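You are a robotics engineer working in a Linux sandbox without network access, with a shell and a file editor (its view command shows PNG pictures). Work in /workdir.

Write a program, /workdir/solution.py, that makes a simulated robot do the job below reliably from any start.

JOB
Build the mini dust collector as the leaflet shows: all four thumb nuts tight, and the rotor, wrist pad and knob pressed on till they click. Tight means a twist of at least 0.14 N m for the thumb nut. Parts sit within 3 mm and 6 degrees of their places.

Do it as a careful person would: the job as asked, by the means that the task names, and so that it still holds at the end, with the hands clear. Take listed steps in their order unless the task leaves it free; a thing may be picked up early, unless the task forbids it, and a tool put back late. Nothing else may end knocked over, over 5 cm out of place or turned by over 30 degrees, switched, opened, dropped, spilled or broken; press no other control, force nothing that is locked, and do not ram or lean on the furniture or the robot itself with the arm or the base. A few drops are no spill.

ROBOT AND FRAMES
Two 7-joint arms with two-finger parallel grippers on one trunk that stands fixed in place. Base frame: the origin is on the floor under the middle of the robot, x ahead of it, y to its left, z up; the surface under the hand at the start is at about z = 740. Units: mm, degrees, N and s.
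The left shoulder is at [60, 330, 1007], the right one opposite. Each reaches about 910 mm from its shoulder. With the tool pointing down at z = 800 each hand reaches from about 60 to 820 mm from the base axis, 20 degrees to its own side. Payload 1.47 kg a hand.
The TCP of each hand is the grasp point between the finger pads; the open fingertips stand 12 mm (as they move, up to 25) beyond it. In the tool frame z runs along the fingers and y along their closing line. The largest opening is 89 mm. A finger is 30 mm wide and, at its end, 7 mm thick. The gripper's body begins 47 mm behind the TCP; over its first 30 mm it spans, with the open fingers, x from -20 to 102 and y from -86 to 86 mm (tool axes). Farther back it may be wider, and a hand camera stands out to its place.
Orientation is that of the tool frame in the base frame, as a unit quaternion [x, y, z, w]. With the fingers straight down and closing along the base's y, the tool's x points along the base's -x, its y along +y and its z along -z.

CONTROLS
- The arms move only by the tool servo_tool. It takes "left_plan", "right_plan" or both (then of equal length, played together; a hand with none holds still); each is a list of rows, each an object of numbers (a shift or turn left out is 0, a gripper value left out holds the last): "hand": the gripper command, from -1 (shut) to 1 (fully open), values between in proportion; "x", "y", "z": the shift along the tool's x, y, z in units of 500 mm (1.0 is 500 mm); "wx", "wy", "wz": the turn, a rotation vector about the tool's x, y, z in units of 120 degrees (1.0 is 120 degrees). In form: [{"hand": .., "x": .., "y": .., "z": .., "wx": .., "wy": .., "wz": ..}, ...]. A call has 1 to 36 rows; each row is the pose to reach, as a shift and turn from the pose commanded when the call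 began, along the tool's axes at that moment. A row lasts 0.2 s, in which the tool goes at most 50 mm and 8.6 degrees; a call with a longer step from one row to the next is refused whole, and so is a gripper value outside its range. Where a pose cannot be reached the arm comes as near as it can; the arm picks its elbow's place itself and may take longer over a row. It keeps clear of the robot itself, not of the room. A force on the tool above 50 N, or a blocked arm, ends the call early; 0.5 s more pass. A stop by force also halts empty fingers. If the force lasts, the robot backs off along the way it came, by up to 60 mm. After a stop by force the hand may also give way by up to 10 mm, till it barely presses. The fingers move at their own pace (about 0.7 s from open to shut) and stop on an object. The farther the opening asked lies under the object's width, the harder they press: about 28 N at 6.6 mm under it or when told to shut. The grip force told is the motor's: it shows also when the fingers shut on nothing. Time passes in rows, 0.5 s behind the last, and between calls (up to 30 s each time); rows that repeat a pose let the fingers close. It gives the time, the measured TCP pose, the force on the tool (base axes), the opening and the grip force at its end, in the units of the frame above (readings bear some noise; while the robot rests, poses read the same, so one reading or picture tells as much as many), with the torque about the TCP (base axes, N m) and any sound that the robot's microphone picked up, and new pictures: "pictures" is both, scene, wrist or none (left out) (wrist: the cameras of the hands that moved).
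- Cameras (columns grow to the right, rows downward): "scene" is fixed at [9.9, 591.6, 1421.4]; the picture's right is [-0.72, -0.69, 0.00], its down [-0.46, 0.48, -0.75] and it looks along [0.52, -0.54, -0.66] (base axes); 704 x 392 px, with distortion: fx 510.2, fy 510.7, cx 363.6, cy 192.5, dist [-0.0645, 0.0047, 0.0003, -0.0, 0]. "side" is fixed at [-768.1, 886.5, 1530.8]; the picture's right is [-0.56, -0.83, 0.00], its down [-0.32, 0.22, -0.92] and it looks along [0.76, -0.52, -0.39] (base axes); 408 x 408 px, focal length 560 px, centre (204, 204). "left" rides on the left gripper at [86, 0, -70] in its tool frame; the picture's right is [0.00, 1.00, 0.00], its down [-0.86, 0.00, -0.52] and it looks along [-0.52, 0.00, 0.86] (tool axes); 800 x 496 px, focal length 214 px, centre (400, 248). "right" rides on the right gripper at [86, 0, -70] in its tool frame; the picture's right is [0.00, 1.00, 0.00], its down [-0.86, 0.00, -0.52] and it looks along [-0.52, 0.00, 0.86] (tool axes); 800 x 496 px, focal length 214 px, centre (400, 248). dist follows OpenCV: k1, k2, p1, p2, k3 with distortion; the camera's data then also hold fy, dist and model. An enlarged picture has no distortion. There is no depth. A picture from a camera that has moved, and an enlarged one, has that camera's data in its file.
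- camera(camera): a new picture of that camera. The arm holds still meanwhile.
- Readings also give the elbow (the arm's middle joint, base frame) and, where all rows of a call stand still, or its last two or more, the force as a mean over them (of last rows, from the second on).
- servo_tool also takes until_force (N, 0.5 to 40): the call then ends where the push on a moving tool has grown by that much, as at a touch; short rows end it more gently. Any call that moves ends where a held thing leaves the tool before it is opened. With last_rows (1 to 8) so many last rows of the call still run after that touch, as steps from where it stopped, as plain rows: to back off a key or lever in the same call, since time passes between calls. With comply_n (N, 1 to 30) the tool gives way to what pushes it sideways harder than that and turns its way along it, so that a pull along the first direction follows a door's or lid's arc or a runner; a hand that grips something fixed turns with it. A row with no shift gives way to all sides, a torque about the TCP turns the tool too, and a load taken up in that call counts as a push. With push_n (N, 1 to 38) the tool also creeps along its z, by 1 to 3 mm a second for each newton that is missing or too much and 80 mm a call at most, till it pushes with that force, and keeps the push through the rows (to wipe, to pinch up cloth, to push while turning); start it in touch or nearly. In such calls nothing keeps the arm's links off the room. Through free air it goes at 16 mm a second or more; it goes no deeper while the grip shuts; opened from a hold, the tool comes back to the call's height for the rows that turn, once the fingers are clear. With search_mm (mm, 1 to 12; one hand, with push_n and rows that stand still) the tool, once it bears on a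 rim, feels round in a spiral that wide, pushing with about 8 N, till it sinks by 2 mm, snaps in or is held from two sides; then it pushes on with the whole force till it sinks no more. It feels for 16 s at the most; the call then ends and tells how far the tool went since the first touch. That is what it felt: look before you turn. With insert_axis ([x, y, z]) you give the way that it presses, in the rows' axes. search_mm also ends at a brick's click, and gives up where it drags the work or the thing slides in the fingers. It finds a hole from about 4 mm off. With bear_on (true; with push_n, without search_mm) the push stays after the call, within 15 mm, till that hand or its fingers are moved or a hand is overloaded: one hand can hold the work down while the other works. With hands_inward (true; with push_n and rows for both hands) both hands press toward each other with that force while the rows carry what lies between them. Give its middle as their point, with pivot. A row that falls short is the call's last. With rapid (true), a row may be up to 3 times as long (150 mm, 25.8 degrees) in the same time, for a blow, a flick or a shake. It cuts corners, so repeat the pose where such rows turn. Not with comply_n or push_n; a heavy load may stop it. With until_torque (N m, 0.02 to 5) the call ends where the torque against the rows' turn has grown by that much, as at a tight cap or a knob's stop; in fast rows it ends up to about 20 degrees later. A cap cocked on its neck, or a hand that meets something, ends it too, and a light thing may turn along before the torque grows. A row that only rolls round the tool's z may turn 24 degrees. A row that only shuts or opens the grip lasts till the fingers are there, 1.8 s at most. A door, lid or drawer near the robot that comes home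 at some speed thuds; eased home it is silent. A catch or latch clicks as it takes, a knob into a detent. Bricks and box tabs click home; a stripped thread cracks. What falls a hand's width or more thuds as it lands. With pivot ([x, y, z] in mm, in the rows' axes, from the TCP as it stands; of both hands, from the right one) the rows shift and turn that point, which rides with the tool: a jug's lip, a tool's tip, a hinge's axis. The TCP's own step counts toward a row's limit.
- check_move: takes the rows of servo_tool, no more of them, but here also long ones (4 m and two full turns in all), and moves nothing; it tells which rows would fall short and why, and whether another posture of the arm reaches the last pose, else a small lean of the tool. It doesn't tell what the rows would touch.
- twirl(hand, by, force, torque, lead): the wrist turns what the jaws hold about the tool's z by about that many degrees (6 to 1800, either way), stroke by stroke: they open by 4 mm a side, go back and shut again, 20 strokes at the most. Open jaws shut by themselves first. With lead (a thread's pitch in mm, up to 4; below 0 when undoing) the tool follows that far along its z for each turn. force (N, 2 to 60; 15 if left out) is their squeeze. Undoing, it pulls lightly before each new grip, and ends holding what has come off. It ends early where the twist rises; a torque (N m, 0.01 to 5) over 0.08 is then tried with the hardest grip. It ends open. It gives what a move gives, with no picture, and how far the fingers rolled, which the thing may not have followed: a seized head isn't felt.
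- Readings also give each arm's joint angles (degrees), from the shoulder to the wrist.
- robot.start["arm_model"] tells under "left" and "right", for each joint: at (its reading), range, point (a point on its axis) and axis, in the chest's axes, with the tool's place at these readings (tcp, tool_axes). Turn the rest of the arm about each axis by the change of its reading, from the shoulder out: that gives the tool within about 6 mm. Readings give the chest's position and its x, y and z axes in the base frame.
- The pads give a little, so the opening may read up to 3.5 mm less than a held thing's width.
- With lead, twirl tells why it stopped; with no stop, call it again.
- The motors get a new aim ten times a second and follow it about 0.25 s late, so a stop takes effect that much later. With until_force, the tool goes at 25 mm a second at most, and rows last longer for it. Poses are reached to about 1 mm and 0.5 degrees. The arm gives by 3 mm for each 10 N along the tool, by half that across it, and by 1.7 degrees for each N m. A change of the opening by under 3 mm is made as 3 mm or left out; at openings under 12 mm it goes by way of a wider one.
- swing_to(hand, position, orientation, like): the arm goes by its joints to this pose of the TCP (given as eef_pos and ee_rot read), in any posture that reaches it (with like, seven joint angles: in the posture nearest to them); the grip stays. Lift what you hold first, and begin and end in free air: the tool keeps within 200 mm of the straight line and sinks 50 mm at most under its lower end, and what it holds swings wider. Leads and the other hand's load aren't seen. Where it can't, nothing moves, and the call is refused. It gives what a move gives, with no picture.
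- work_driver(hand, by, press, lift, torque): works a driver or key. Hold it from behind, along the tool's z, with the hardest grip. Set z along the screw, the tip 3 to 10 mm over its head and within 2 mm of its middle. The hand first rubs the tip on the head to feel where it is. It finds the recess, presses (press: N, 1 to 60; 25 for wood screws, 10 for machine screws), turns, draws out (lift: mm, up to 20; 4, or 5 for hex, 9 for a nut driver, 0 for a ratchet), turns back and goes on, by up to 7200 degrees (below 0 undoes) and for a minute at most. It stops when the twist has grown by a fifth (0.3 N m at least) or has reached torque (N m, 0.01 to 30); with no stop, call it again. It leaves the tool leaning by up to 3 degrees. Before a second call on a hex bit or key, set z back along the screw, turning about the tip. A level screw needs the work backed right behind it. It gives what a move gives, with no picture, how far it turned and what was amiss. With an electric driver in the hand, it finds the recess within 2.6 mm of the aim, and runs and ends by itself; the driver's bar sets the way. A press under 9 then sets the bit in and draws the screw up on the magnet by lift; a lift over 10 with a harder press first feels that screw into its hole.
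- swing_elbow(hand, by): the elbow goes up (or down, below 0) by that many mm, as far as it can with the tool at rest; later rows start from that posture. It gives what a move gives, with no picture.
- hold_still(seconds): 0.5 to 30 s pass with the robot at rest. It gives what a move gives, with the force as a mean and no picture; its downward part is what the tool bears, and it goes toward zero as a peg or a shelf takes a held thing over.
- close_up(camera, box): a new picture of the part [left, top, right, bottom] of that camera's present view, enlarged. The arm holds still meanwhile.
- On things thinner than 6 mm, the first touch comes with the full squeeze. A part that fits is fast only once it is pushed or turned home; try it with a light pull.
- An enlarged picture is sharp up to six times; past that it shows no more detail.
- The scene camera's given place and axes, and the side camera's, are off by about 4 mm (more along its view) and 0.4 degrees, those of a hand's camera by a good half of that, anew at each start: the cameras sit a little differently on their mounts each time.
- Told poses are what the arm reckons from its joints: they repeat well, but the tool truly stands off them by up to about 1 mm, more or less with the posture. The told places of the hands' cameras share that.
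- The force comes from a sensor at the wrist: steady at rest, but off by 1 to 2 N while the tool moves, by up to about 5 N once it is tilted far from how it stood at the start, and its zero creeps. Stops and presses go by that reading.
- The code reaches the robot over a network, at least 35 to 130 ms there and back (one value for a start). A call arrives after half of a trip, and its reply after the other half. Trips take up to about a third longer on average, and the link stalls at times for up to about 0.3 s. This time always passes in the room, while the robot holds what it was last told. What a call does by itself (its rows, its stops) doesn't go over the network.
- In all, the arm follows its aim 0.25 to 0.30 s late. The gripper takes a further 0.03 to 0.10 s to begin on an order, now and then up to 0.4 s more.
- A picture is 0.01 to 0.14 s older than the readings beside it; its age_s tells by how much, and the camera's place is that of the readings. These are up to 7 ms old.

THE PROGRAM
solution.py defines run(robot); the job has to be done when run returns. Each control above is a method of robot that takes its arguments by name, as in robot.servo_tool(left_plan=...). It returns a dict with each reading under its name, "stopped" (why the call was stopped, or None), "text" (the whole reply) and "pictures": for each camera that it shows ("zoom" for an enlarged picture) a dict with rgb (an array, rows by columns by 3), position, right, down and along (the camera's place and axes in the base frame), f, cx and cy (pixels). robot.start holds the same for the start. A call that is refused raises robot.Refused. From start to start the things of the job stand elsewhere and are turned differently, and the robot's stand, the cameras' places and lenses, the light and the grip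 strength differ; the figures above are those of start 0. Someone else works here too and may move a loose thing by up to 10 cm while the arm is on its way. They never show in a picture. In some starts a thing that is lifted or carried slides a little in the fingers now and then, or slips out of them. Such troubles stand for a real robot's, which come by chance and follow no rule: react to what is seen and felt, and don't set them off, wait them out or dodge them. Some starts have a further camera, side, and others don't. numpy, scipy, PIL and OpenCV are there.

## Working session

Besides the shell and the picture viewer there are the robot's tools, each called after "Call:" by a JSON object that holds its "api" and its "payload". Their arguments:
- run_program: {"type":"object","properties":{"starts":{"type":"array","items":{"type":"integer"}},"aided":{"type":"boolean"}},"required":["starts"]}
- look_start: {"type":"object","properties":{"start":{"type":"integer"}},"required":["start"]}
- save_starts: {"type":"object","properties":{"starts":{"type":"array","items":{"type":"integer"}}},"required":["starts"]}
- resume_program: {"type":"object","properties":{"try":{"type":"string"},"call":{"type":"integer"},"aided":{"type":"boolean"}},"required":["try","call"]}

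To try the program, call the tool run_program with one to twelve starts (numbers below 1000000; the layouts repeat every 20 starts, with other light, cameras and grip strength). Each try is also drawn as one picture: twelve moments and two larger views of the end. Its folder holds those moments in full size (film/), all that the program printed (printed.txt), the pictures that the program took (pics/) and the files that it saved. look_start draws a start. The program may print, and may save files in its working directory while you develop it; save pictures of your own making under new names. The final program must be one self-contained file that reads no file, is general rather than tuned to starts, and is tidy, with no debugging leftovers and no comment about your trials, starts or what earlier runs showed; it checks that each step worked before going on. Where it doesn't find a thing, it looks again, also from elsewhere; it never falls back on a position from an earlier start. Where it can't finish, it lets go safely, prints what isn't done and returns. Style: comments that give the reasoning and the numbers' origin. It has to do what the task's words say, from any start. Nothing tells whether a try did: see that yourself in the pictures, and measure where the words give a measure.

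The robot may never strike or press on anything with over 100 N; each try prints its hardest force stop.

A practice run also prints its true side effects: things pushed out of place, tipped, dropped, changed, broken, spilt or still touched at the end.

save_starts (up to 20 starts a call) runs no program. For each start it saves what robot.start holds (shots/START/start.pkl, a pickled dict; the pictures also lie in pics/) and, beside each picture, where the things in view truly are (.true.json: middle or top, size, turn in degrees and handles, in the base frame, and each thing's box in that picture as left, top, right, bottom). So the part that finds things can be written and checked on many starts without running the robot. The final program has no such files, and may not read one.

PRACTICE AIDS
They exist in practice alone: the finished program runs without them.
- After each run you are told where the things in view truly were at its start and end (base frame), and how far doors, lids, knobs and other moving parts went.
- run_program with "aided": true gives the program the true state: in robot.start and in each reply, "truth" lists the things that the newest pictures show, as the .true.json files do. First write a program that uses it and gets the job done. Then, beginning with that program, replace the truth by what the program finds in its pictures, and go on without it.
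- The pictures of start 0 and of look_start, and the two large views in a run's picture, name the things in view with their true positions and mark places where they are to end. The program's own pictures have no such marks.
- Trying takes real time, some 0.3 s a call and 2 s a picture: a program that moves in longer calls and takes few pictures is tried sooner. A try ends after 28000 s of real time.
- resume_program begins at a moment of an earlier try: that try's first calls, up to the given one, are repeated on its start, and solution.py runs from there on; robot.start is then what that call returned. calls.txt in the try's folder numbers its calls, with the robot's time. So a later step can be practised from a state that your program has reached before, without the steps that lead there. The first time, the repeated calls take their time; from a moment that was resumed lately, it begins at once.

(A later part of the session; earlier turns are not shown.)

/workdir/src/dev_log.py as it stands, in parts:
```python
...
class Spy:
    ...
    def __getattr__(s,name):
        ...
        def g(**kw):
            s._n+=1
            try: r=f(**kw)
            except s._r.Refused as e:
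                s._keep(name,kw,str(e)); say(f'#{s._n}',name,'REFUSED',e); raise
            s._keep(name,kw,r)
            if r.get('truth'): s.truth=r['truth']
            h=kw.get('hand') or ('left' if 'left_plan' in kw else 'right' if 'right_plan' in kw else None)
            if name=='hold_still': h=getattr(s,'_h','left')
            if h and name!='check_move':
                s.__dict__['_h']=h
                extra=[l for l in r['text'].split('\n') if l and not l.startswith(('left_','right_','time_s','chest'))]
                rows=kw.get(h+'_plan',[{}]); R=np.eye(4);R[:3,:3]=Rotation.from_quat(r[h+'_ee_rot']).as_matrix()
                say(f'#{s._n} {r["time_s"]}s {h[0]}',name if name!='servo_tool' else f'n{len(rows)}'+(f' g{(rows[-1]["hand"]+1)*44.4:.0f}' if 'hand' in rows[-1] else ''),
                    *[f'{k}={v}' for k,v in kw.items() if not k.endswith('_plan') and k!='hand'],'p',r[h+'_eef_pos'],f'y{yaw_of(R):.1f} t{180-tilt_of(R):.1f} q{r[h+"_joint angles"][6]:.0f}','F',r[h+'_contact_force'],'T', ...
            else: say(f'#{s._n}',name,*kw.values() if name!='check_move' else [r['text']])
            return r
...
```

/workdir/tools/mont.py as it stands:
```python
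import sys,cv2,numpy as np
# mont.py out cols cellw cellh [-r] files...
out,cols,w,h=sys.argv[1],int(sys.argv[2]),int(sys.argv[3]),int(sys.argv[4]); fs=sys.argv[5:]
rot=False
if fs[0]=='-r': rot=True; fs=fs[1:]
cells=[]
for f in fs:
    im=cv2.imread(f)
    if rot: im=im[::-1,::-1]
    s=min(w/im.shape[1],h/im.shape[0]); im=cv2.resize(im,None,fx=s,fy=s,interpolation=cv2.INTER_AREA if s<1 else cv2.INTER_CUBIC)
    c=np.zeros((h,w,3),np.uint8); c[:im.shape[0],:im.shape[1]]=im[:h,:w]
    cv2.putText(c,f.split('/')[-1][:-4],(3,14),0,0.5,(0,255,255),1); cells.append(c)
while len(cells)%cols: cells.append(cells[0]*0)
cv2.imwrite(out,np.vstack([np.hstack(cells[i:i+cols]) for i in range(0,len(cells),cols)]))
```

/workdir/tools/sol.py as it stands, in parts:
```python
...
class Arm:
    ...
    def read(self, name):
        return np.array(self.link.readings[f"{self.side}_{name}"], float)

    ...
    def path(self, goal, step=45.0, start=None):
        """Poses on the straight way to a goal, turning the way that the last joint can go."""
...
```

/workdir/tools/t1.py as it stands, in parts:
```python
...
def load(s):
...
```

```bash
cd /workdir && cat runs/007_start61/log.txt | grep -v close_up | cut -c1-330 | sed -n '1,62p'
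```

```text
variant 1
#1 3.0s r n12 p [299.2, -449.8, 1000.3] y-90.0 t0.3 q-105 F [0.2, 0.2, -0.1] T [-0.03, 0.02, 0.0] gap 88.7 0.1 right joints allow a turn about the tool's z of: [360.0, -150.0]
#2 7.6s l n20 p [419.8, 250.8, 967.0] y163.9 t0.3 q-2 F [-0.2, -0.2, -0.2] T [0.02, -0.03, 0.01] gap 88.7 0.1 left joints allow a turn about the tool's z of: [230.0, -190.0]
#3 11.0s l n14 p [420.6, 200.1, 900.6] y-89.9 t0.2 q107 F [0.0, -0.3, -0.1] T [0.05, 0.0, 0.01] gap 88.7 0.1 left joints allow a turn about the tool's z of: [290.0, -70.0]
#4 12.0s l n2 g89 p [420.5, 200.2, 900.6] y-90.0 t0.2 q107 F [0.0, -0.3, -0.2] T [0.05, 0.01, 0.0] gap 88.7 0.0 left joints allow a turn about the tool's z of: [290.0, -70.0]
#6 13.5s l n2 g45 p [420.8, 200.0, 900.0] y-90.0 t0.2 q107 F [0.2, -0.3, -0.1] T [0.04, 0.02, 0.01] gap 45.2 0.1 left joints allow a turn about the tool's z of: [290.0, -70.0]
#8 14.7s l n2 g18 p [420.8, 200.0, 900.0] y-90.0 t0.2 q107 F [0.2, -0.2, -0.1] T [0.03, 0.02, 0.0] gap 18.4 0.0 left joints allow a turn about the tool's z of: [290.0, -70.0]
cal 0.9982142857142857
#10 19.7s l n20 g89 p [532.7, 46.1, 884.4] y111.5 t0.0 q-31 F [0.0, 0.0, -0.2] T [0.0, 0.0, 0.0] gap 88.7 0.0 left joints allow a turn about the tool's z of: [170.0, -220.0]
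#11 22.3s l n10 g89 p [583.1, -23.8, 877.0] y39.9 t0.2 q-94 F [0.1, -0.3, 0.0] T [0.04, 0.0, 0.0] gap 88.7 0.1 left joints allow a turn about the tool's z of: [90.0, -290.0]
#13 24.1s l n5 p [493.0, 84.6, 877.0] y40.0 t0.2 q-103 F [0.3, -0.3, 0.0] T [0.04, 0.04, 0.0] gap 88.7 0.1 left joints allow a turn about the tool's z of: [100.0, -280.0]
FIT base [515.04  10.49 739.48] vs truth [ 0.04 -0.51 -0.52] -87.93 0.16 0.41 0.78
#15 28.9s l n20 g0 p [523.1, 33.7, 865.6] y-159.7 t0.3 q56 F [0.1, -0.3, -0.3] T [0.04, 0.02, -0.01] gap 0.0 22.4 left joints allow a turn about the tool's z of: [260.0, -130.0]
#16 31.5s l n10 g0 p [537.7, 10.6, 860.2] y-87.7 t0.2 q126 F [0.1, -0.1, -0.1] T [0.02, 0.01, 0.0] gap 0.0 22.5 left joints allow a turn about the tool's z of: [330.0, -80.0]
#17 32.7s l n3 p [537.6, 10.9, 784.4] y-87.7 t0.2 q126 F [0.3, -0.2, 0.0] T [0.03, 0.04, 0.0] gap 0.0 22.4 left joints allow a turn about the tool's z of: [340.0, -80.0]
#18 36.0s l n26 until_force=3 p [537.3, 11.1, 773.2] y-87.7 t0.2 q126 F [-0.3, 0.3, 1.1] T [0.0, 0.0, 0.0] gap 0.0 22.9 STOP stopped in row 14 (left hand): the force on the tool changed by as much as was asked; the commanded pose now lies on the row's line, as far along as the tool got left joints allow a turn about the tool's z
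#19 37.0s l hold_still seconds=0.5 p [537.4, 11.1, 773.2] y-87.7 t0.2 q126 F [0.0, 0.0, 0.0] T [0.0, 0.01, 0.01] gap 0.0 22.1
#20 38.2s l n3 p [537.6, 11.3, 860.6] y-87.7 t0.1 q126 F [0.0, 0.1, -0.2] T [-0.03, 0.01, -0.01] gap 0.0 22.4 left joints allow a turn about the tool's z of: [330.0, -80.0]
#21 41.2s l n11 g89 p [288.8, 354.5, 858.5] y-89.8 t0.3 q96 F [0.1, -0.2, -0.3] T [0.02, 0.01, -0.01] gap 88.7 0.0 left joints allow a turn about the tool's z of: [310.0, -140.0]
#22 42.2s l n2 p [288.1, 354.6, 820.7] y-90.3 t0.3 q95 F [0.0, -0.1, 0.0] T [0.0, -0.01, 0.01] gap 88.7 0.0 left joints allow a turn about the tool's z of: [310.0, -120.0]
#24 43.6s l n4 p [388.9, 354.7, 821.0] y-90.3 t0.3 q91 F [0.2, -0.2, -0.1] T [0.02, 0.03, 0.01] gap 88.7 0.1 left joints allow a turn about the tool's z of: [310.0, -90.0]
FIT damper [337.94 382.91 745.93] vs truth [-0.06 -1.09 -0.07] 28.02 0.16 0.78 0.99
#26 44.9s l n3 g30 p [339.5, 383.5, 798.6] y-90.3 t0.3 q88 F [0.2, 0.0, 0.1] T [0.0, 0.03, 0.0] gap 30.3 0.1 left joints allow a turn about the tool's z of: [300.0, -100.0]
#27 45.9s l n2 p [338.7, 384.4, 771.8] y-90.3 t0.2 q86 F [0.1, -0.2, -0.1] T [0.04, 0.01, 0.0] gap 30.3 0.0 left joints allow a turn about the tool's z of: [300.0, -90.0]
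#28 47.1s l n2 g15 p [339.5, 384.1, 771.5] y-90.2 t0.4 q87 F [0.2, -0.2, 0.1] T [0.02, 0.03, 0.01] gap 15.6 0.0 left joints allow a turn about the tool's z of: [300.0, -90.0]
#29 48.3s l n3 p [338.6, 384.0, 829.6] y-90.2 t0.4 q90 F [0.0, -0.4, -0.2] T [0.06, 0.0, 0.0] gap 15.6 0.1 left joints allow a turn about the tool's z of: [300.0, -140.0]
HELD damper [-1.08 -0.85 25.61] change [0.18 0.84 0.05] [-0.01 -0.03  0.  ] 0.17
#31 49.4s l n2 p [338.5, 383.8, 839.2] y-90.2 t0.4 q90 F [0.1, -0.2, 0.0] T [0.03, 0.02, 0.0] gap 15.6 0.0 left joints allow a turn about the tool's z of: [300.0, -140.0]
#32 52.0s l n10 p [494.3, 52.1, 839.6] y-88.1 t0.2 q124 F [0.2, -0.1, 0.0] T [0.02, 0.03, 0.01] gap 15.6 0.1 left joints allow a turn about the tool's z of: [340.0, -60.0]
#33 53.0s l n2 p [494.3, 52.5, 822.5] y-88.1 t0.3 q124 F [0.2, -0.2, -0.3] T [0.03, 0.03, 0.0] gap 15.6 0.1 left joints allow a turn about the tool's z of: [340.0, -90.0]
#35 58.9s l n26 until_force=4 p [494.3, 52.3, 774.0] y-88.1 t0.2 q124 F [-0.6, 0.3, 3.1] T [0.1, 0.08, 0.0] gap 15.6 0.4 left joints allow a turn about the tool's z of: [340.0, -90.0]
#36 59.9s l hold_still seconds=0.5 p [494.4, 52.3, 774.0] y-88.1 t0.2 q124 F [-0.8, 0.4, 3.0] T [0.09, 0.06, 0.0] gap 15.6 0.4
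#38 61.1s l n2 g24 p [494.8, 52.5, 773.9] y-88.1 t0.1 q124 F [1.3, 0.7, 2.5] T [0.07, -0.01, -0.02] gap 23.5 0.1 left joints allow a turn about the tool's z of: [340.0, -90.0]
#40 62.4s l n3 p [494.7, 52.2, 850.5] y-87.9 t0.3 q124 F [0.1, -0.2, -0.2] T [0.03, 0.01, -0.01] gap 23.5 0.1 left joints allow a turn about the tool's z of: [340.0, -60.0]
#41 63.4s l n2 p [493.9, 52.3, 859.7] y-88.1 t0.3 q124 F [0.0, -0.3, -0.1] T [0.04, -0.01, -0.01] gap 23.5 0.0 left joints allow a turn about the tool's z of: [340.0, -50.0]
#42 65.8s l n9 g89 p [320.0, 317.0, 858.6] y-90.2 t0.5 q102 F [0.0, -0.3, -0.1] T [0.04, -0.01, -0.01] gap 88.7 0.0 left joints allow a turn about the tool's z of: [320.0, -130.0]
#43 66.8s l n2 p [320.1, 316.8, 821.3] y-90.2 t0.2 q101 F [0.3, -0.2, -0.2] T [0.03, 0.04, 0.0] gap 88.7 0.0 left joints allow a turn about the tool's z of: [320.0, -120.0]
#45 68.3s l n4 p [421.2, 316.4, 820.9] y-90.2 t0.3 q94 F [-0.2, -0.4, -0.2] T [0.06, -0.01, -0.01] gap 88.7 0.0 left joints allow a turn about the tool's z of: [310.0, -80.0]
FIT damper [369.87 345.61 746.1 ] vs truth [-0.13 -0.39  0.1 ] -106.99 0.1 0.76 0.99
#47 69.6s l n3 g30 p [370.8, 345.2, 799.1] y-90.3 t0.2 q92 F [0.2, 0.0, -0.3] T [0.01, 0.04, 0.0] gap 29.9 0.1 left joints allow a turn about the tool's z of: [310.0, -90.0]
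#48 70.5s l n2 p [370.6, 346.8, 771.7] y-90.3 t0.3 q90 F [0.2, -0.2, -0.2] T [0.02, 0.03, 0.01] gap 29.9 0.1 left joints allow a turn about the tool's z of: [310.0, -80.0]
#49 71.8s l n2 g12 p [370.6, 346.8, 771.6] y-90.3 t0.3 q90 F [0.2, -0.1, -0.2] T [0.01, 0.03, 0.0] gap 13.9 4.8 left joints allow a turn about the tool's z of: [310.0, -80.0]
#50 73.0s l n3 p [370.3, 346.6, 829.5] y-90.3 t0.2 q95 F [0.0, -0.1, -0.2] T [0.01, 0.0, 0.0] gap 13.9 5.5 left joints allow a turn about the tool's z of: [310.0, -90.0]
HELD damper [-1.05 -0.4  25.77] change [0.04 0.36 0.26] [-0.26 -0.05 -0.  ] 0.66
#52 74.0s l n2 p [370.4, 345.9, 839.5] y-90.3 t0.3 q95 F [0.2, 0.0, -0.4] T [-0.01, 0.04, -0.01] gap 13.9 5.4 left joints allow a turn about the tool's z of: [310.0, -90.0]
#53 77.2s l n9 p [576.8, 55.9, 840.2] y-88.1 t0.4 q117 F [0.1, -0.4, -0.1] T [0.05, 0.01, 0.0] gap 13.9 5.3 left joints allow a turn about the tool's z of: [330.0, -90.0]
#54 79.0s l n2 p [576.7, 54.6, 823.2] y-88.1 t0.3 q117 F [0.2, -0.1, -0.1] T [0.01, 0.02, 0.0] gap 13.9 5.3 left joints allow a turn about the tool's z of: [330.0, -90.0]
#56 80.9s l n26 until_force=4 p [576.8, 54.9, 816.0] y-88.1 t0.3 q117 F [0.0, -0.1, -0.5] T [0.03, 0.02, 0.01] gap 15.3 7.9 STOP stopped in row 7 (left hand): the force on the tool changed by as much as was asked; the commanded pose now lies on the row's line, as far along as the tool got left joints allow a turn about the tool'
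#57 82.0s l hold_still seconds=0.5 p [577.0, 54.9, 816.5] y-88.1 t0.4 q117 F [0.2, -0.1, -0.4] T [0.02, 0.02, 0.01] gap 15.3 8.1
#59 83.3s l n2 g24 p [577.0, 54.9, 816.5] y-88.1 t0.4 q117 F [0.2, -0.2, -0.2] T [0.02, 0.03, 0.01] gap 24.1 0.0 left joints allow a turn about the tool's z of: [330.0, -90.0]
#61 84.3s l n2 p [577.1, 55.0, 851.2] y-88.1 t0.4 q117 F [0.2, 0.1, 0.0] T [-0.01, 0.02, 0.0] gap 24.1 0.0 left joints allow a turn about the tool's z of: [330.0, -90.0]
#62 85.3s l n2 p [576.7, 55.3, 860.5] y-88.1 t0.3 q117 F [0.4, 0.0, -0.2] T [-0.01, 0.06, 0.0] gap 24.1 0.1 left joints allow a turn about the tool's z of: [330.0, -90.0]
#63 87.5s l n8 g89 p [355.9, 263.0, 860.4] y-89.8 t0.4 q108 F [0.2, 0.0, -0.5] T [0.0, 0.03, 0.0] gap 88.7 0.2 left joints allow a turn about the tool's z of: [330.0, -120.0]
#64 88.5s l n2 p [355.6, 263.5, 822.1] y-90.0 t0.3 q108 F [0.2, -0.4, -0.1] T [0.05, 0.03, 0.0] gap 88.7 0.1 left joints allow a turn about the tool's z of: [320.0, -70.0]
#66 90.0s l n4 p [456.6, 262.7, 822.3] y-90.0 t0.3 q99 F [0.0, -0.3, -0.2] T [0.03, 0.0, 0.0] gap 88.7 0.1 left joints allow a turn about the tool's z of: [270.0, -70.0]
FIT damper [405.76 292.17 745.7 ] vs truth [-0.24 -0.83 -0.3 ] 10.76 0.23 0.73 0.99
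#68 91.3s l n3 g30 p [406.4, 291.7, 800.6] y-89.8 t0.0 q98 F [0.2, -0.3, -0.4] T [0.04, 0.02, 0.0] gap 29.6 0.2 left joints allow a turn about the tool's z of: [320.0, -70.0]
#69 92.3s l n2 p [406.0, 292.4, 772.7] y-90.0 t0.1 q95 F [0.3, -0.3, 0.0] T [0.04, 0.04, 0.0] gap 29.6 0.0 left joints allow a turn about the tool's z of: [270.0, -80.0]
#70 93.7s l n2 g0 p [406.1, 292.5, 772.7] y-90.0 t0.0 q96 F [0.1, -0.4, -0.2] T [0.06, 0.02, 0.0] gap 11.6 28.0 left joints allow a turn about the tool's z of: [270.0, -80.0]
#71 94.9s l n3 p [405.9, 292.8, 830.2] y-89.8 t0.1 q100 F [0.3, -0.1, -0.4] T [0.02, 0.03, 0.0] gap 11.6 27.8 left joints allow a turn about the tool's z of: [320.0, -80.0]
HELD damper [-0.32 -0.71 26.97] change [ 0.01 -0.37 -0.03] [-0.11 -0.04 -0.01] 0.55
#73 95.9s l n2 p [405.9, 292.8, 840.9] y-90.0 t0.0 q100 F [0.2, -0.2, -0.3] T [0.03, 0.02, -0.01] gap 11.6 28.3 left joints allow a turn about the tool's z of: [320.0, -80.0]
```

```bash
cd /workdir && cat runs/007_start61/log.txt | grep -v close_up | cut -c1-460 | tail -28
```

```text
#190 265.0s l n2 p [395.0, 328.3, 824.1] y-89.9 t0.3 q45 F [0.2, -0.5, -0.5] T [0.08, 0.02, 0.02] gap 88.7 0.1 left joints allow a turn about the tool's z of: [250.0, -140.0]
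#192 266.5s l n4 p [496.1, 328.4, 823.7] y-89.8 t0.3 q48 F [0.1, -0.4, 0.0] T [0.05, 0.0, 0.01] gap 88.7 0.1 left joints allow a turn about the tool's z of: [260.0, -130.0]
FIT nut [445.82 358.42 745.97] vs truth [-0.18 -0.58 -0.03] -89.96 0.45 0.69 0.89
#194 268.6s l n7 g34 p [445.0, 357.0, 800.0] y-135.0 t0.0 q-1 F [0.3, -0.3, -0.1] T [0.05, 0.05, 0.01] gap 34.0 0.0 left joints allow a turn about the tool's z of: [210.0, -180.0]
#195 269.6s l n2 p [445.7, 357.8, 774.8] y-134.9 t0.0 q-2 F [0.0, -0.1, -0.2] T [0.01, -0.02, 0.02] gap 34.0 0.1 left joints allow a turn about the tool's z of: [200.0, -180.0]
#196 271.0s l n2 g0 p [445.7, 357.7, 774.9] y-134.9 t0.0 q-2 F [0.1, -0.1, -0.3] T [-0.01, 0.0, 0.02] gap 21.1 27.6 left joints allow a turn about the tool's z of: [200.0, -180.0]
#197 272.2s l n3 p [445.4, 357.8, 830.5] y-134.8 t0.0 q2 F [0.2, -0.2, -0.8] T [0.03, 0.03, 0.01] gap 21.1 28.2 left joints allow a turn about the tool's z of: [210.0, -180.0]
HELD nut [-0.22 -0.1  29.54] change [-0.81  0.33  0.62] [-0.05  0.1  -0.01] 0.94
#199 273.2s l n2 p [445.1, 357.8, 840.2] y-134.9 t0.0 q2 F [0.2, -0.2, -0.8] T [0.01, 0.02, 0.01] gap 21.1 28.3 left joints allow a turn about the tool's z of: [210.0, -180.0]
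#200 276.2s l n11 p [579.9, -29.0, 839.5] y-87.7 t0.2 q97 F [0.1, -0.3, -0.6] T [0.03, 0.0, 0.01] gap 21.1 27.9 left joints allow a turn about the tool's z of: [290.0, -80.0]
#201 277.2s l n2 p [580.2, -29.1, 826.2] y-87.7 t0.2 q96 F [0.1, -0.5, -0.7] T [0.06, 0.01, 0.01] gap 21.1 28.1 left joints allow a turn about the tool's z of: [320.0, -80.0]
#203 279.5s l n21 until_force=3 p [580.3, -29.2, 820.2] y-87.7 t0.2 q96 F [0.2, -0.3, -0.8] T [0.05, 0.02, 0.02] gap 21.1 28.1 STOP stopped in row 8 (left hand): the force on the tool changed by as much as was asked; the commanded pose now lies on the row's line, as far along as the tool got left joints allow a turn about the tool's z of: [320.0, -80.0] stopped in row 8 (left hand): the force on the tool changed by as much as was asked; the commanded pose 
#204 280.5s l hold_still seconds=0.5 p [580.4, -29.2, 820.3] y-87.7 t0.2 q96 F [0.2, -0.3, -0.9] T [0.04, 0.03, 0.02] gap 21.1 27.8
#206 299.7s l twirl by=360 lead=1.5 torque=0.2 p [580.5, -29.2, 818.3] y91.8 t0.5 q-60 F [0.3, -0.6, -0.5] T [0.08, 0.03, 0.01] gap 32.3 0.1 fingers rolled: 360.0 strokes: 3
nut at [42.13 64.15 49.67] 0.8559322033898306
#208 327.1s l twirl by=360 lead=1.5 torque=0.2 p [580.6, -29.0, 817.2] y91.6 t0.7 q-52 F [0.1, -0.2, -0.3] T [0.02, 0.01, 0.02] gap 32.3 0.0 fingers rolled: 360.0 strokes: 4
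nut at [42.47 64.06 48.52] 0.847457627118644
#210 355.2s l twirl by=360 lead=1.5 torque=0.2 p [580.9, -29.0, 815.6] y91.6 t0.7 q-49 F [0.1, -0.4, -0.1] T [0.06, 0.0, 0.01] gap 32.3 0.0 fingers rolled: 360.0 strokes: 4
nut at [42.22 64.27 47.67] 0.8135593220338984
#212 356.4s l n2 p [581.1, -28.9, 860.9] y91.6 t0.6 q-49 F [0.1, -0.4, -0.3] T [0.05, -0.01, 0.01] gap 32.3 0.1 left joints allow a turn about the tool's z of: [140.0, -250.0]
#213 359.4s l n12 g80 p [455.8, 8.0, 861.1] y2.3 t0.2 q-131 F [0.1, -0.4, -0.5] T [0.05, 0.0, 0.01] gap 79.6 0.2 left joints allow a turn about the tool's z of: [70.0, -320.0]
#214 360.6s l n3 p [455.4, 7.8, 771.4] y2.3 t0.3 q-125 F [0.2, -0.4, 0.0] T [0.06, 0.01, 0.01] gap 79.6 0.1 left joints allow a turn about the tool's z of: [70.0, -350.0]
#215 362.4s l n2 g0 p [454.9, 8.3, 771.3] y2.3 t0.2 q-125 F [0.5, -0.9, -0.2] T [0.39, 0.5, -0.02] gap 68.0 27.6 left joints allow a turn about the tool's z of: [70.0, -350.0]
#216 367.9s l n21 until_force=20 p [395.0, 8.0, 770.7] y2.4 t0.5 q-121 F [-0.9, -0.2, -3.8] T [0.18, 0.11, 0.11] gap 68.0 28.0 left joints allow a turn about the tool's z of: [80.0, -350.0]
#217 369.0s l hold_still seconds=0.5 p [395.5, 7.7, 770.9] y2.3 t0.5 q-121 F [-0.5, 0.3, -4.4] T [0.01, 0.19, 0.1] gap 68.0 27.6
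#218 371.4s l n2 g80 p [395.2, 8.0, 769.7] y2.5 t0.5 q-121 F [0.2, -0.5, -0.2] T [0.06, 0.03, 0.01] gap 79.6 0.0 left joints allow a turn about the tool's z of: [80.0, -350.0]
#219 372.7s l n3 p [395.8, 8.4, 861.0] y2.1 t0.4 q-129 F [-0.3, -0.3, -0.3] T [0.05, -0.05, 0.01] gap 79.6 0.0 left joints allow a turn about the tool's z of: [80.0, -310.0]
real time 506 cpu 3
```

```bash
cd /workdir && python3 - <<'E'
p='src/dev_log.py'
s=open(p).read()
s=s.replace("('left_','right_','time_s','chest')","('left_','right_','time_s','chest','left joints','right joints','stopped')")
s=s.replace("['STOP',r['stopped']]","['STOP',r['stopped'].split('; the commanded')[0].replace('stopped in ','').replace('the force on the tool changed by as much as was asked','touch')]")
open(p,'w').write(s)
E
f() { sed -E 's/(left|right) joints allow[^]]*]//' | grep -v close_up | cut -c1-200; }
cat runs/007_start41/log.txt | f | grep -B6 -A1 'passed its' | head -9; echo; cat runs/007_start21/log.txt | f | grep -B6 REFUSED; echo;  cat runs/007_start61/log.txt | f | sed -n '/FIT knob/,$p' | grep -E 'FIT|HELD|g0|hold' | head -24;  grep -n close_up runs/007_start61/log.txt | cut -d' ' -f1 | cut -d: -f2 | tr '\n' ' '; ls runs/007_start61/pics/*zoom.png | xargs -n1 basename | tr '\n' ' '
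```

```text
#108 146.4s l n12 g89 p [514.0, 306.0, 860.0] y-90.0 t0.2 q96 F [-0.2, 0.0, 0.1] T [0.0, -0.02, 0.01] gap 88.8 0.0 
#109 147.4s l n2 p [514.1, 305.5, 834.1] y-90.2 t0.4 q97 F [-0.3, 0.0, 0.2] T [0.01, -0.05, 0.0] gap 88.8 0.1 
#111 148.9s l n4 p [613.8, 305.4, 833.9] y-90.2 t0.4 q102 F [-0.4, 0.2, 0.1] T [-0.03, -0.06, 0.02] gap 88.8 0.1 
FIT pad [563.81 335.74 745.26] vs truth [-0.19  0.74 -0.74] -90.13 0.03 0.77 0.59
#113 150.1s l n2 p [613.9, 305.6, 839.4] y-90.0 t0.4 q102 F [-0.2, 0.2, 0.3] T [-0.03, -0.04, -0.01] gap 88.8 0.1 
#114 151.5s l n3 g42 p [563.7, 336.3, 839.7] y-90.2 t0.4 q96 F [-0.2, 0.0, 0.1] T [-0.01, -0.04, 0.01] gap 41.6 0.0 
#115 153.1s l n3 p [564.0, 335.9, 777.7] y-90.2 t0.4 q99 F [0.8, 0.5, 2.8] T [0.01, 0.07, -0.01] gap 42.0 0.9 STOP stopped in row 3 (left hand): the force on the tool passed its limit at 50 N (the rea
Traceback (most recent call last):
--

#178 251.2s r n5 p [448.0, -68.6, 932.3] y-59.6 t80.3 q-147 F [0.2, -0.3, -0.4] T [0.08, -0.04, -0.03] gap 88.8 0.1 
#180 253.2s r n6 p [399.0, -249.2, 950.6] y-89.7 t80.5 q-151 F [0.4, -0.7, -0.3] T [0.08, -0.07, 0.02] gap 88.8 0.1 
#181 257.9s l n20 p [501.3, 164.5, 907.3] y-131.3 t18.4 q-100 F [-0.4, -0.6, -1.6] T [0.1, -0.08, -0.01] gap 26.0 27.4 
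#182 259.5s l n7 p [523.2, 182.7, 901.9] y-100.5 t7.0 q-79 F [0.0, -0.7, -1.6] T [0.11, -0.01, 0.0] gap 26.0 28.0 left hand out of reach, approached as far as the arm can: row 5 (row 5: joint 3, 5 at 
#183 264.1s l n20 p [525.0, 188.6, 848.3] y63.3 t6.9 q85 F [0.4, -0.6, -1.7] T [0.11, 0.06, 0.01] gap 26.0 27.9 
#184 267.1s l n20 p [527.0, 194.1, 819.3] y152.9 t6.8 q174 F [0.1, -0.7, -1.5] T [0.11, 0.0, 0.0] gap 26.0 28.2 left hand out of reach, approached as far as the arm can: row 12 (row 12: joint 3, 5, 7 
#185 servo_tool REFUSED row 1 steps farther than a row can; nothing moved

FIT knob [527.   334.76 746.12] vs truth [-0.   -0.24  0.12] -90.05 0.54 0.74 1.0
#92 117.4s l n2 g0 p [527.8, 334.7, 776.2] y179.8 t0.2 q-3 F [0.3, -0.5, 0.2] T [0.06, 0.02, 0.0] gap 24.1 28.0 
#93 118.4s l hold_still seconds=0.5 p [527.8, 334.7, 776.2] y179.8 t0.2 q-3 F [0.3, -0.3, 0.2] T [0.04, 0.02, 0.0] gap 24.1 28.5
#95 121.4s l hold_still seconds=1 p [528.6, 334.5, 900.6] y179.8 t0.2 q-1 F [0.3, 0.0, -0.5] T [0.0, 0.04, -0.01] gap 24.1 27.9
HELD knob [-1.07 -0.06 29.69] change [-0.21 -0.07 -0.39] [ 0.36  0.14 -0.  ] 0.94
#108 144.3s l hold_still seconds=1 p [529.0, 334.2, 859.9] y179.7 t0.2 q-2 F [0.2, -0.1, -0.2] T [0.01, 0.03, 0.01] gap 36.0 0.1
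FIT pad [563.86 334.15 744.93] vs truth [-0.14 -0.85 -1.07] -90.03 0.08 0.76 0.83
#117 154.9s l n2 g0 p [566.1, 333.8, 778.9] y-90.1 t0.1 q85 F [0.6, -1.1, 8.3] T [0.27, 0.12, -0.01] gap 29.9 27.4 
#118 155.9s l hold_still seconds=0.5 p [566.1, 333.9, 778.9] y-90.1 t0.1 q85 F [0.5, -1.1, 8.1] T [0.2, 0.11, 0.05] gap 29.9 27.2
#120 158.9s l hold_still seconds=1 p [564.1, 334.5, 899.7] y-90.0 t0.2 q88 F [0.1, -0.3, -0.5] T [0.04, 0.01, 0.01] gap 29.9 27.6
HELD pad [ 0.04 -2.16 33.93] change [-0.16  0.04 -0.04] [ 0.2  -0.08 -0.01] 0.53
#135 184.2s l hold_still seconds=1 p [564.4, 334.1, 859.9] y-89.7 t0.1 q115 F [0.3, -0.1, -0.2] T [0.02, 0.04, 0.02] gap 42.2 0.0
FIT rotor [390.78 196.08 745.45] vs truth [-1.22  0.08 -0.55] -90.05 0.75 0.69 0.96
#143 192.9s l n2 g0 p [392.2, 195.1, 786.8] y-89.7 t0.4 q103 F [0.1, -0.2, -0.3] T [0.01, 0.01, 0.01] gap 34.0 28.0 
#144 194.0s l hold_still seconds=0.5 p [392.2, 195.1, 786.8] y-89.7 t0.4 q103 F [0.1, -0.2, -0.5] T [0.02, 0.01, 0.02] gap 34.0 28.5
#146 197.1s l hold_still seconds=1 p [391.7, 194.9, 899.9] y-89.7 t0.4 q90 F [0.0, -0.1, -0.4] T [0.02, -0.02, 0.02] gap 34.0 27.6
HELD rotor [ 0.69 -0.05 41.52] change [-0.18  1.13  0.16] [-0.33  0.61 -0.01] 0.97
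#161 223.6s l hold_still seconds=1 p [391.5, 194.9, 859.8] y-89.9 t0.2 q65 F [0.1, -0.2, -0.4] T [0.03, 0.01, 0.01] gap 45.6 0.0
FIT frame [530.95 185.89 745.62] vs truth [-0.05 -1.11 -0.38] 89.12 0.05 0.62 0.97
#170 232.2s l n2 g0 p [531.5, 187.0, 775.1] y-89.8 t0.3 q63 F [-0.3, -0.1, 2.0] T [0.05, 0.08, 0.08] gap 25.8 28.0 
#171 233.3s l hold_still seconds=0.5 p [531.4, 186.9, 775.1] y-89.8 t0.3 q63 F [0.5, 0.0, 1.3] T [-0.06, -0.05, 0.0] gap 25.8 28.3
#173 236.2s l hold_still seconds=1 p [531.5, 185.5, 899.7] y-89.8 t0.2 q67 F [0.0, 0.0, -1.2] T [-0.01, -0.01, 0.01] gap 25.8 27.8
HELD frame [-0.3   0.03 29.17] change [ 0.75  0.36 -0.31] [-0.04  0.13 -0.  ] 0.98
#188 262.2s l hold_still seconds=1 p [531.0, 186.3, 859.9] y-89.9 t0.2 q67 F [0.2, -0.2, -0.4] T [0.02, 0.02, 0.01] gap 36.0 0.1
#5 #7 #9 #12 #14 #23 #25 #30 #34 #37 #39 #44 #46 #51 #55 #58 #60 #65 #67 #72 #76 #79 #81 #86 #88 #96 #99 #101 #111 #113 #121 #125 #127 #138 #140 #147 #151 #153 #164 #166 #174 #178 #180 #191 #193 #198 #202 #205 #207 #209 #211 006_zoom.png 009_zoom.png 011_zoom.png 015_zoom.png 017_zoom.png 029_zoom.png 031_zoom.png 037_zoom.png 042_zoom.png 046_zoom.png 048_zoom.png 054_zoom.png 056_zoom.png 062_zoom.png 067_zoom.png 070_zoom.png 073_zoom.png 079_zoom.png 081_zoom.png 087_zoom.png 092_zoom.png 095_zoom.png 097_zoom.png 103_zoom.png 106_zoom.png 115_zoom.png 119_zoom.png 121_zoom.png 134_zoom.png 136_zoom.png 145_zoom.png 150_zoom.png 152_zoom.png 165_zoom.png 167_zoom.png 175_zoom.png 179_zoom.png 182_zoom.png 194_zoom.png 196_zoom.png 205_zoom.png 209_zoom.png 212_zoom.png 224_zoom.png 226_zoom.png 231_zoom.png 236_zoom.png 239_zoom.png 242_zoom.png 245_zoom.png 248_zoom.png 
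```

```bash
cd /workdir/runs/007_start61/pics && python3 ../../../tools/mont.py /workdir/pics/a.png 4 480 298 119_zoom.png 150_zoom.png 179_zoom.png 209_zoom.png 121_zoom.png 152_zoom.png 182_zoom.png 212_zoom.png 062_zoom.png 067_zoom.png 070_zoom.png 073_zoom.png 231_zoom.png 236_zoom.png 239_zoom.png 248_zoom.png
```

```text
(no output)
```

View /workdir/pics/a.png

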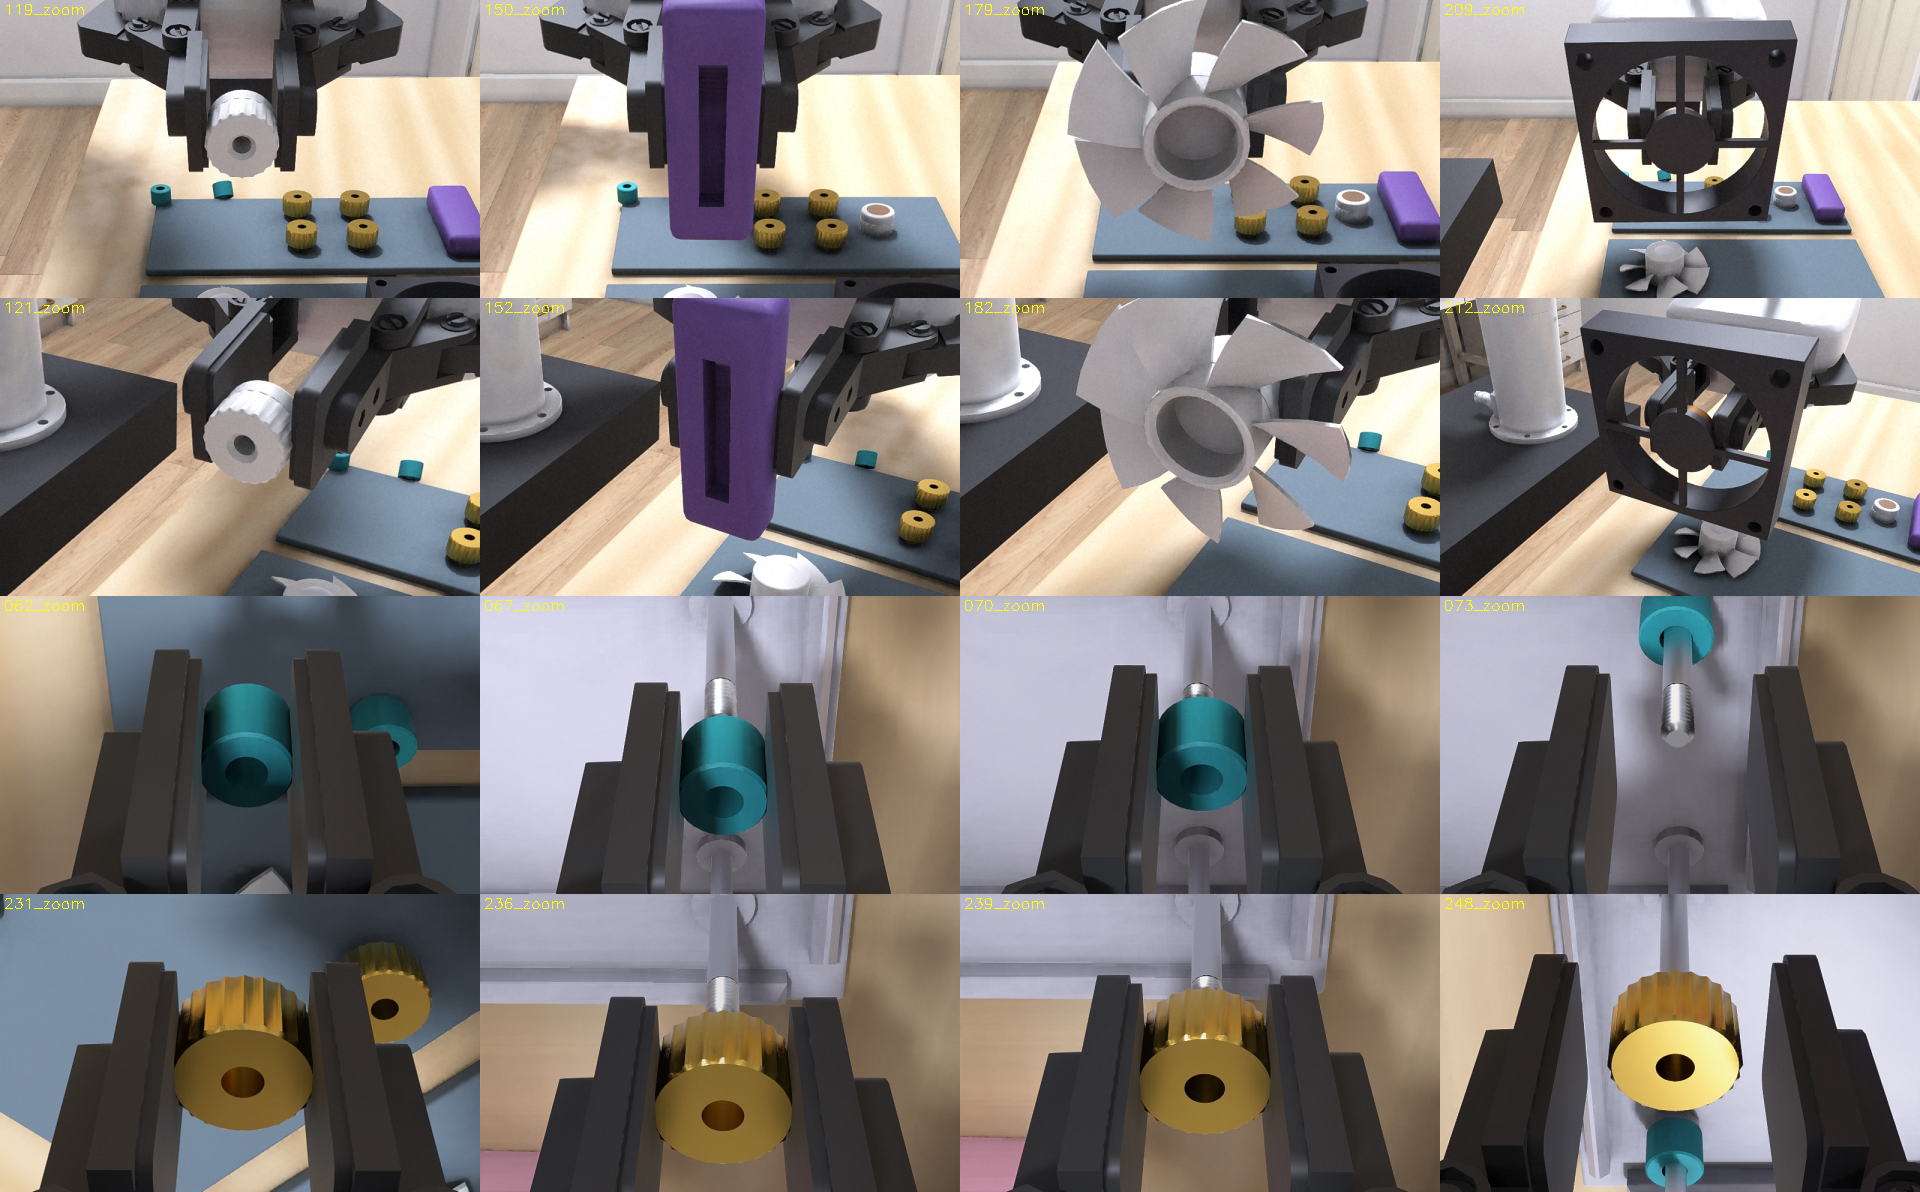

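```bash
cd /workdir && f() { sed -E 's/(left|right) joints allow[^]]*]//; s/stopped in//; s/\(left hand.*//' | grep -v close_up | cut -c1-170; }
for s in 21 41; do cat runs/007_start$s/log.txt | f | sed -n '/FIT damper/,/FIT knob/p' | grep -E 'HELD|g15|g12|g0 |until|hold' | cut -d' ' -f1,2,3,4,5,6,7,8,9,13-; done
cat > tools/calls.py <<'E'
import pickle,glob,cv2,numpy as np,os,re
def folder(r):
    r=str(r); g=[r] if os.path.isdir(r) else sorted(glob.glob(f'/workdir/runs/*_start{r}')) if '_' not in r else glob.glob(f'/workdir/runs/*{r.split("_")[0]}_start{r.split("_")[1]}'); return g[-1]
def calls(r):
    d=folder(r);f=open(d+'/calls.pkl','rb');L=[]
    try:
        while 1: L.append(pickle.load(f))
    except (EOFError,pickle.UnpicklingError): pass
    fs=sorted(glob.glob(d+'/pics/*.png'),key=lambda p:int(os.path.basename(p).split('_')[0]))
    q={}
    for p in fs: q.setdefault(os.path.basename(p)[:-4].split('_')[1],[]).append(p)
    for n,kw,r in L:
        if isinstance(r,dict):
            for c,p in r['pictures'].items(): p['file']=q[c].pop(0) if q.get(c) else None
    return L
def pic(p):
    p=dict(p);p['rgb']=cv2.imread(p['file'])[...,::-1].copy()
    if int(p['rgb'].sum(dtype=np.int64))!=p['sum']: print('picture differs',p['file'])
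    return p
E
cd tools; python3 - <<'E'
from calls import *
L=calls(21)
for i,(n,kw,r) in enumerate(L):
    if isinstance(r,dict):
        for p in r['pictures'].values(): pic(p)
        if 'left_plan' in kw and (i%9==0 or i>180): print(i,r['left_eef_pos'],r['left_joint angles'],r['left_elbow'])
print(L[184][2]['text'][-500:]); print(L[184][2].keys())
E
```

```text
#27 43.6s l n2 g15 p [339.1, 383.9, 772.7] F [-0.2, -0.2, 0.0] T [0.02, -0.04, 0.0] gap 15.3 1.3 
HELD damper [-0.37 -0.   25.58] change [-1.36 [ 0.4  -0.35 -0.  ] 0.9
#34 55.9s l n26 until_force=4 p [496.7, 51.9, 775.8] F [-0.3, -0.1, 0.2] T [0.02, -0.04, 0.0] gap 14.8 0.0 STOP  row 26 
#35 57.0s l hold_still seconds=0.5 p [496.7, 52.0, 775.8] F [-0.5, 0.3, 1.6] T [0.04, -0.07, 0.0] gap 14.8 0.1
#48 69.6s l n2 g12 p [371.6, 347.5, 773.7] F [0.0, -0.1, -0.1] T [0.01, -0.01, 0.0] gap 14.4 4.9 
HELD damper [-1.25 -0.16 26.6 ] change [-0.72 -0.24  0.43 -0.01] 0.83
#55 81.6s l n26 until_force=4 p [578.5, 56.3, 779.8] F [0.0, -0.2, -0.3] T [0.03, -0.01, 0.01] gap 14.8 5.8 STOP  row 26 
#56 82.7s l hold_still seconds=0.5 p [578.5, 56.3, 779.9] F [0.1, -0.2, -0.3] T [0.04, 0.01, 0.0] gap 14.8 6.0
#69 94.9s l n2 g0 p [407.2, 293.7, 773.7] F [-0.1, -0.3, -0.1] T [0.04, -0.02, 0.0] gap 12.5 28.3 
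HELD damper [-0.45 -0.66 26.47] change [-0.47 -1.25 -0.06] -0.  ] 0.53
#76 102.5s l n26 until_force=4 p [499.3, -30.1, 819.9] F [-1.4, -1.6, 0.2] T [0.03, 0.05, 0.01] gap 12.5 28.5 STOP  row 5 
#77 103.6s l hold_still seconds=0.5 p [499.4, -30.1, 820.0] F [-1.9, -1.7, 0.3] T [0.0, 0.07, 0.01] gap 12.5 27.8
#27 44.9s l n2 g15 p [337.3, 383.7, 771.3] F [-0.1, -0.1, -0.1] T [0.02, -0.01, 0.01] gap 15.2 1.4 
HELD damper [-0.13 -0.01 25.14] change [-0.45 -0.66 -0.44] 0.03] 0.94
#34 57.0s l n26 until_force=4 p [495.0, 52.2, 774.0] F [0.0, 0.0, 0.4] T [0.01, -0.01, 0.01] gap 14.8 0.1 STOP  row 26 
#35 58.1s l hold_still seconds=0.5 p [495.0, 52.2, 774.0] F [0.1, 0.0, 0.0] T [0.01, 0.01, 0.01] gap 14.8 0.1
#48 71.1s l n2 g12 p [369.5, 346.2, 772.4] F [-0.1, 0.0, 0.1] T [0.0, 0.0, 0.0] gap 13.6 7.6 
HELD damper [ 0.22  0.36 26.28] change [-0.24 0.09] [-0.01  0.09 -0.  ] 0.73
#55 79.0s l n26 until_force=4 p [576.9, 55.1, 817.2] F [-0.2, 0.1, 0.2] T [-0.01, -0.03, 0.0] gap 13.6 7.2 STOP  row 6 
#56 80.1s l hold_still seconds=0.5 p [577.0, 55.0, 817.4] F [-0.2, 0.2, 0.1] T [-0.02, -0.04, 0.0] gap 13.6 7.0
#69 91.9s l n2 g0 p [405.9, 292.7, 771.8] F [-0.3, 0.0, 0.2] T [0.01, -0.05, 0.0] gap 11.6 27.7 
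HELD damper [ 0.39 -0.55 25.55] change [-0.81 -0.24 -0.  ] 0.58
#76 99.8s l n26 until_force=4 p [497.0, -30.8, 816.0] F [-0.1, 0.0, -0.1] T [0.02, -0.01, 0.01] gap 15.2 27.7 STOP  row 7 
#77 100.8s l hold_still seconds=0.5 p [498.0, -30.8, 816.5] F [-0.1, 0.0, 0.1] T [-0.02, 0.01, 0.01] gap 15.6 27.9
9 [531.9, 45.3, 884.0] [-21.0, 37.5, 63.6, 102.5, -37.2, 64.3, -13.4] [260.9, 356.9, 1225.0]
27 [339.1, 383.9, 772.7] [-21.4, -9.7, 11.7, 166.6, 5.1, 23.0, 75.7] [65.0, 321.0, 1304.1]
63 [355.4, 263.5, 822.3] [-4.6, -17.7, 18.9, 161.1, 9.8, 36.2, 95.7] [19.8, 309.9, 1301.1]
72 [407.5, 294.0, 840.4] [-10.0, -10.8, 16.3, 151.4, 4.9, 39.4, 92.4] [56.9, 314.1, 1304.1]
81 [499.9, -29.1, 849.9] [15.1, 28.8, 28.0, 101.8, -16.4, 53.6, 142.0] [228.9, 259.0, 1241.0]
90 [528.3, 336.5, 777.5] [-26.9, 19.9, 25.7, 128.9, -15.6, 33.7, 10.5] [199.1, 374.9, 1266.0]
108 [513.4, 305.6, 860.2] [-18.8, 6.0, 22.0, 129.4, -2.9, 45.0, 94.9] [141.1, 337.0, 1292.9]
135 [341.4, 166.4, 859.5] [5.7, -20.2, 25.4, 154.7, 12.1, 44.3, 110.8] [1.9, 312.9, 1297.9]
144 [392.2, 197.4, 899.7] [-0.7, -17.7, 22.0, 145.5, 8.3, 51.3, 104.9] [17.1, 310.0, 1301.1]
162 [480.3, 156.6, 836.1] [-24.7, 12.2, 47.7, 130.3, -13.8, 41.9, 122.5] [164.0, 335.0, 1286.1]
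171 [531.5, 187.3, 900.5] [-27.6, 12.1, 46.6, 118.0, -11.0, 54.0, 114.8] [163.1, 341.0, 1285.9]
181 [501.3, 164.5, 907.3] [-132.8, -30.5, 157.1, 89.4, 172.3, -58.0, -99.8] [204.1, 204.1, 1235.0]
182 [523.2, 182.7, 901.9] [-154.8, -36.8, 173.9, 76.6, 176.4, -66.9, -78.7] [259.0, 242.0, 1209.9]
183 [525.0, 188.6, 848.3] [-155.5, -39.9, 174.1, 80.5, 176.4, -60.1, 85.0] [270.0, 240.0, 1198.0]
184 [527.0, 194.1, 819.3] [-156.3, -42.2, 174.3, 81.7, 176.4, -56.7, 174.5] [278.0, 240.1, 1188.8]
short by 4.0 mm and 9.0 degrees)
right_eef_pos: [398.9, -249.4, 950.4]
right_ee_rot: [0.538, 0.541, 0.456, -0.458]
right_contact_force: [0.3, -0.5, -0.4]
right_ft_torque: [0.08, -0.07, 0.02]
right_finger_gap: 88.8
right_grip_force: 0.0
right_joint angles: [11.3, 7.0, -38.8, 139.7, 64.0, 100.4, -151.0]
right_elbow: [140.9, -347.0, 1293.0]
left joints allow a turn about the tool's z of: [350.0, 0.0]
chest position: [0.2, -0.1, 1006.9]
chest axes: [[1.0, 0.0, 0.0], [0.0, 1.0, 0.0], [0.0, 0.0, 1.0]]
dict_keys(['stopped', 'text', 'time_s', 'left_eef_pos', 'left_ee_rot', 'left_contact_force', 'left_ft_torque', 'left_finger_gap', 'left_grip_force', 'left_joint angles', 'left_elbow', 'left hand out of reach, approached as far as the arm can', 'right_eef_pos', 'right_ee_rot', 'right_contact_force', 'right_ft_torque', 'right_finger_gap', 'right_grip_force', 'right_joint angles', 'right_elbow', "left joints allow a turn about the tool's z of", 'chest position', 'chest axes', 'truth', 'pictures'])
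```

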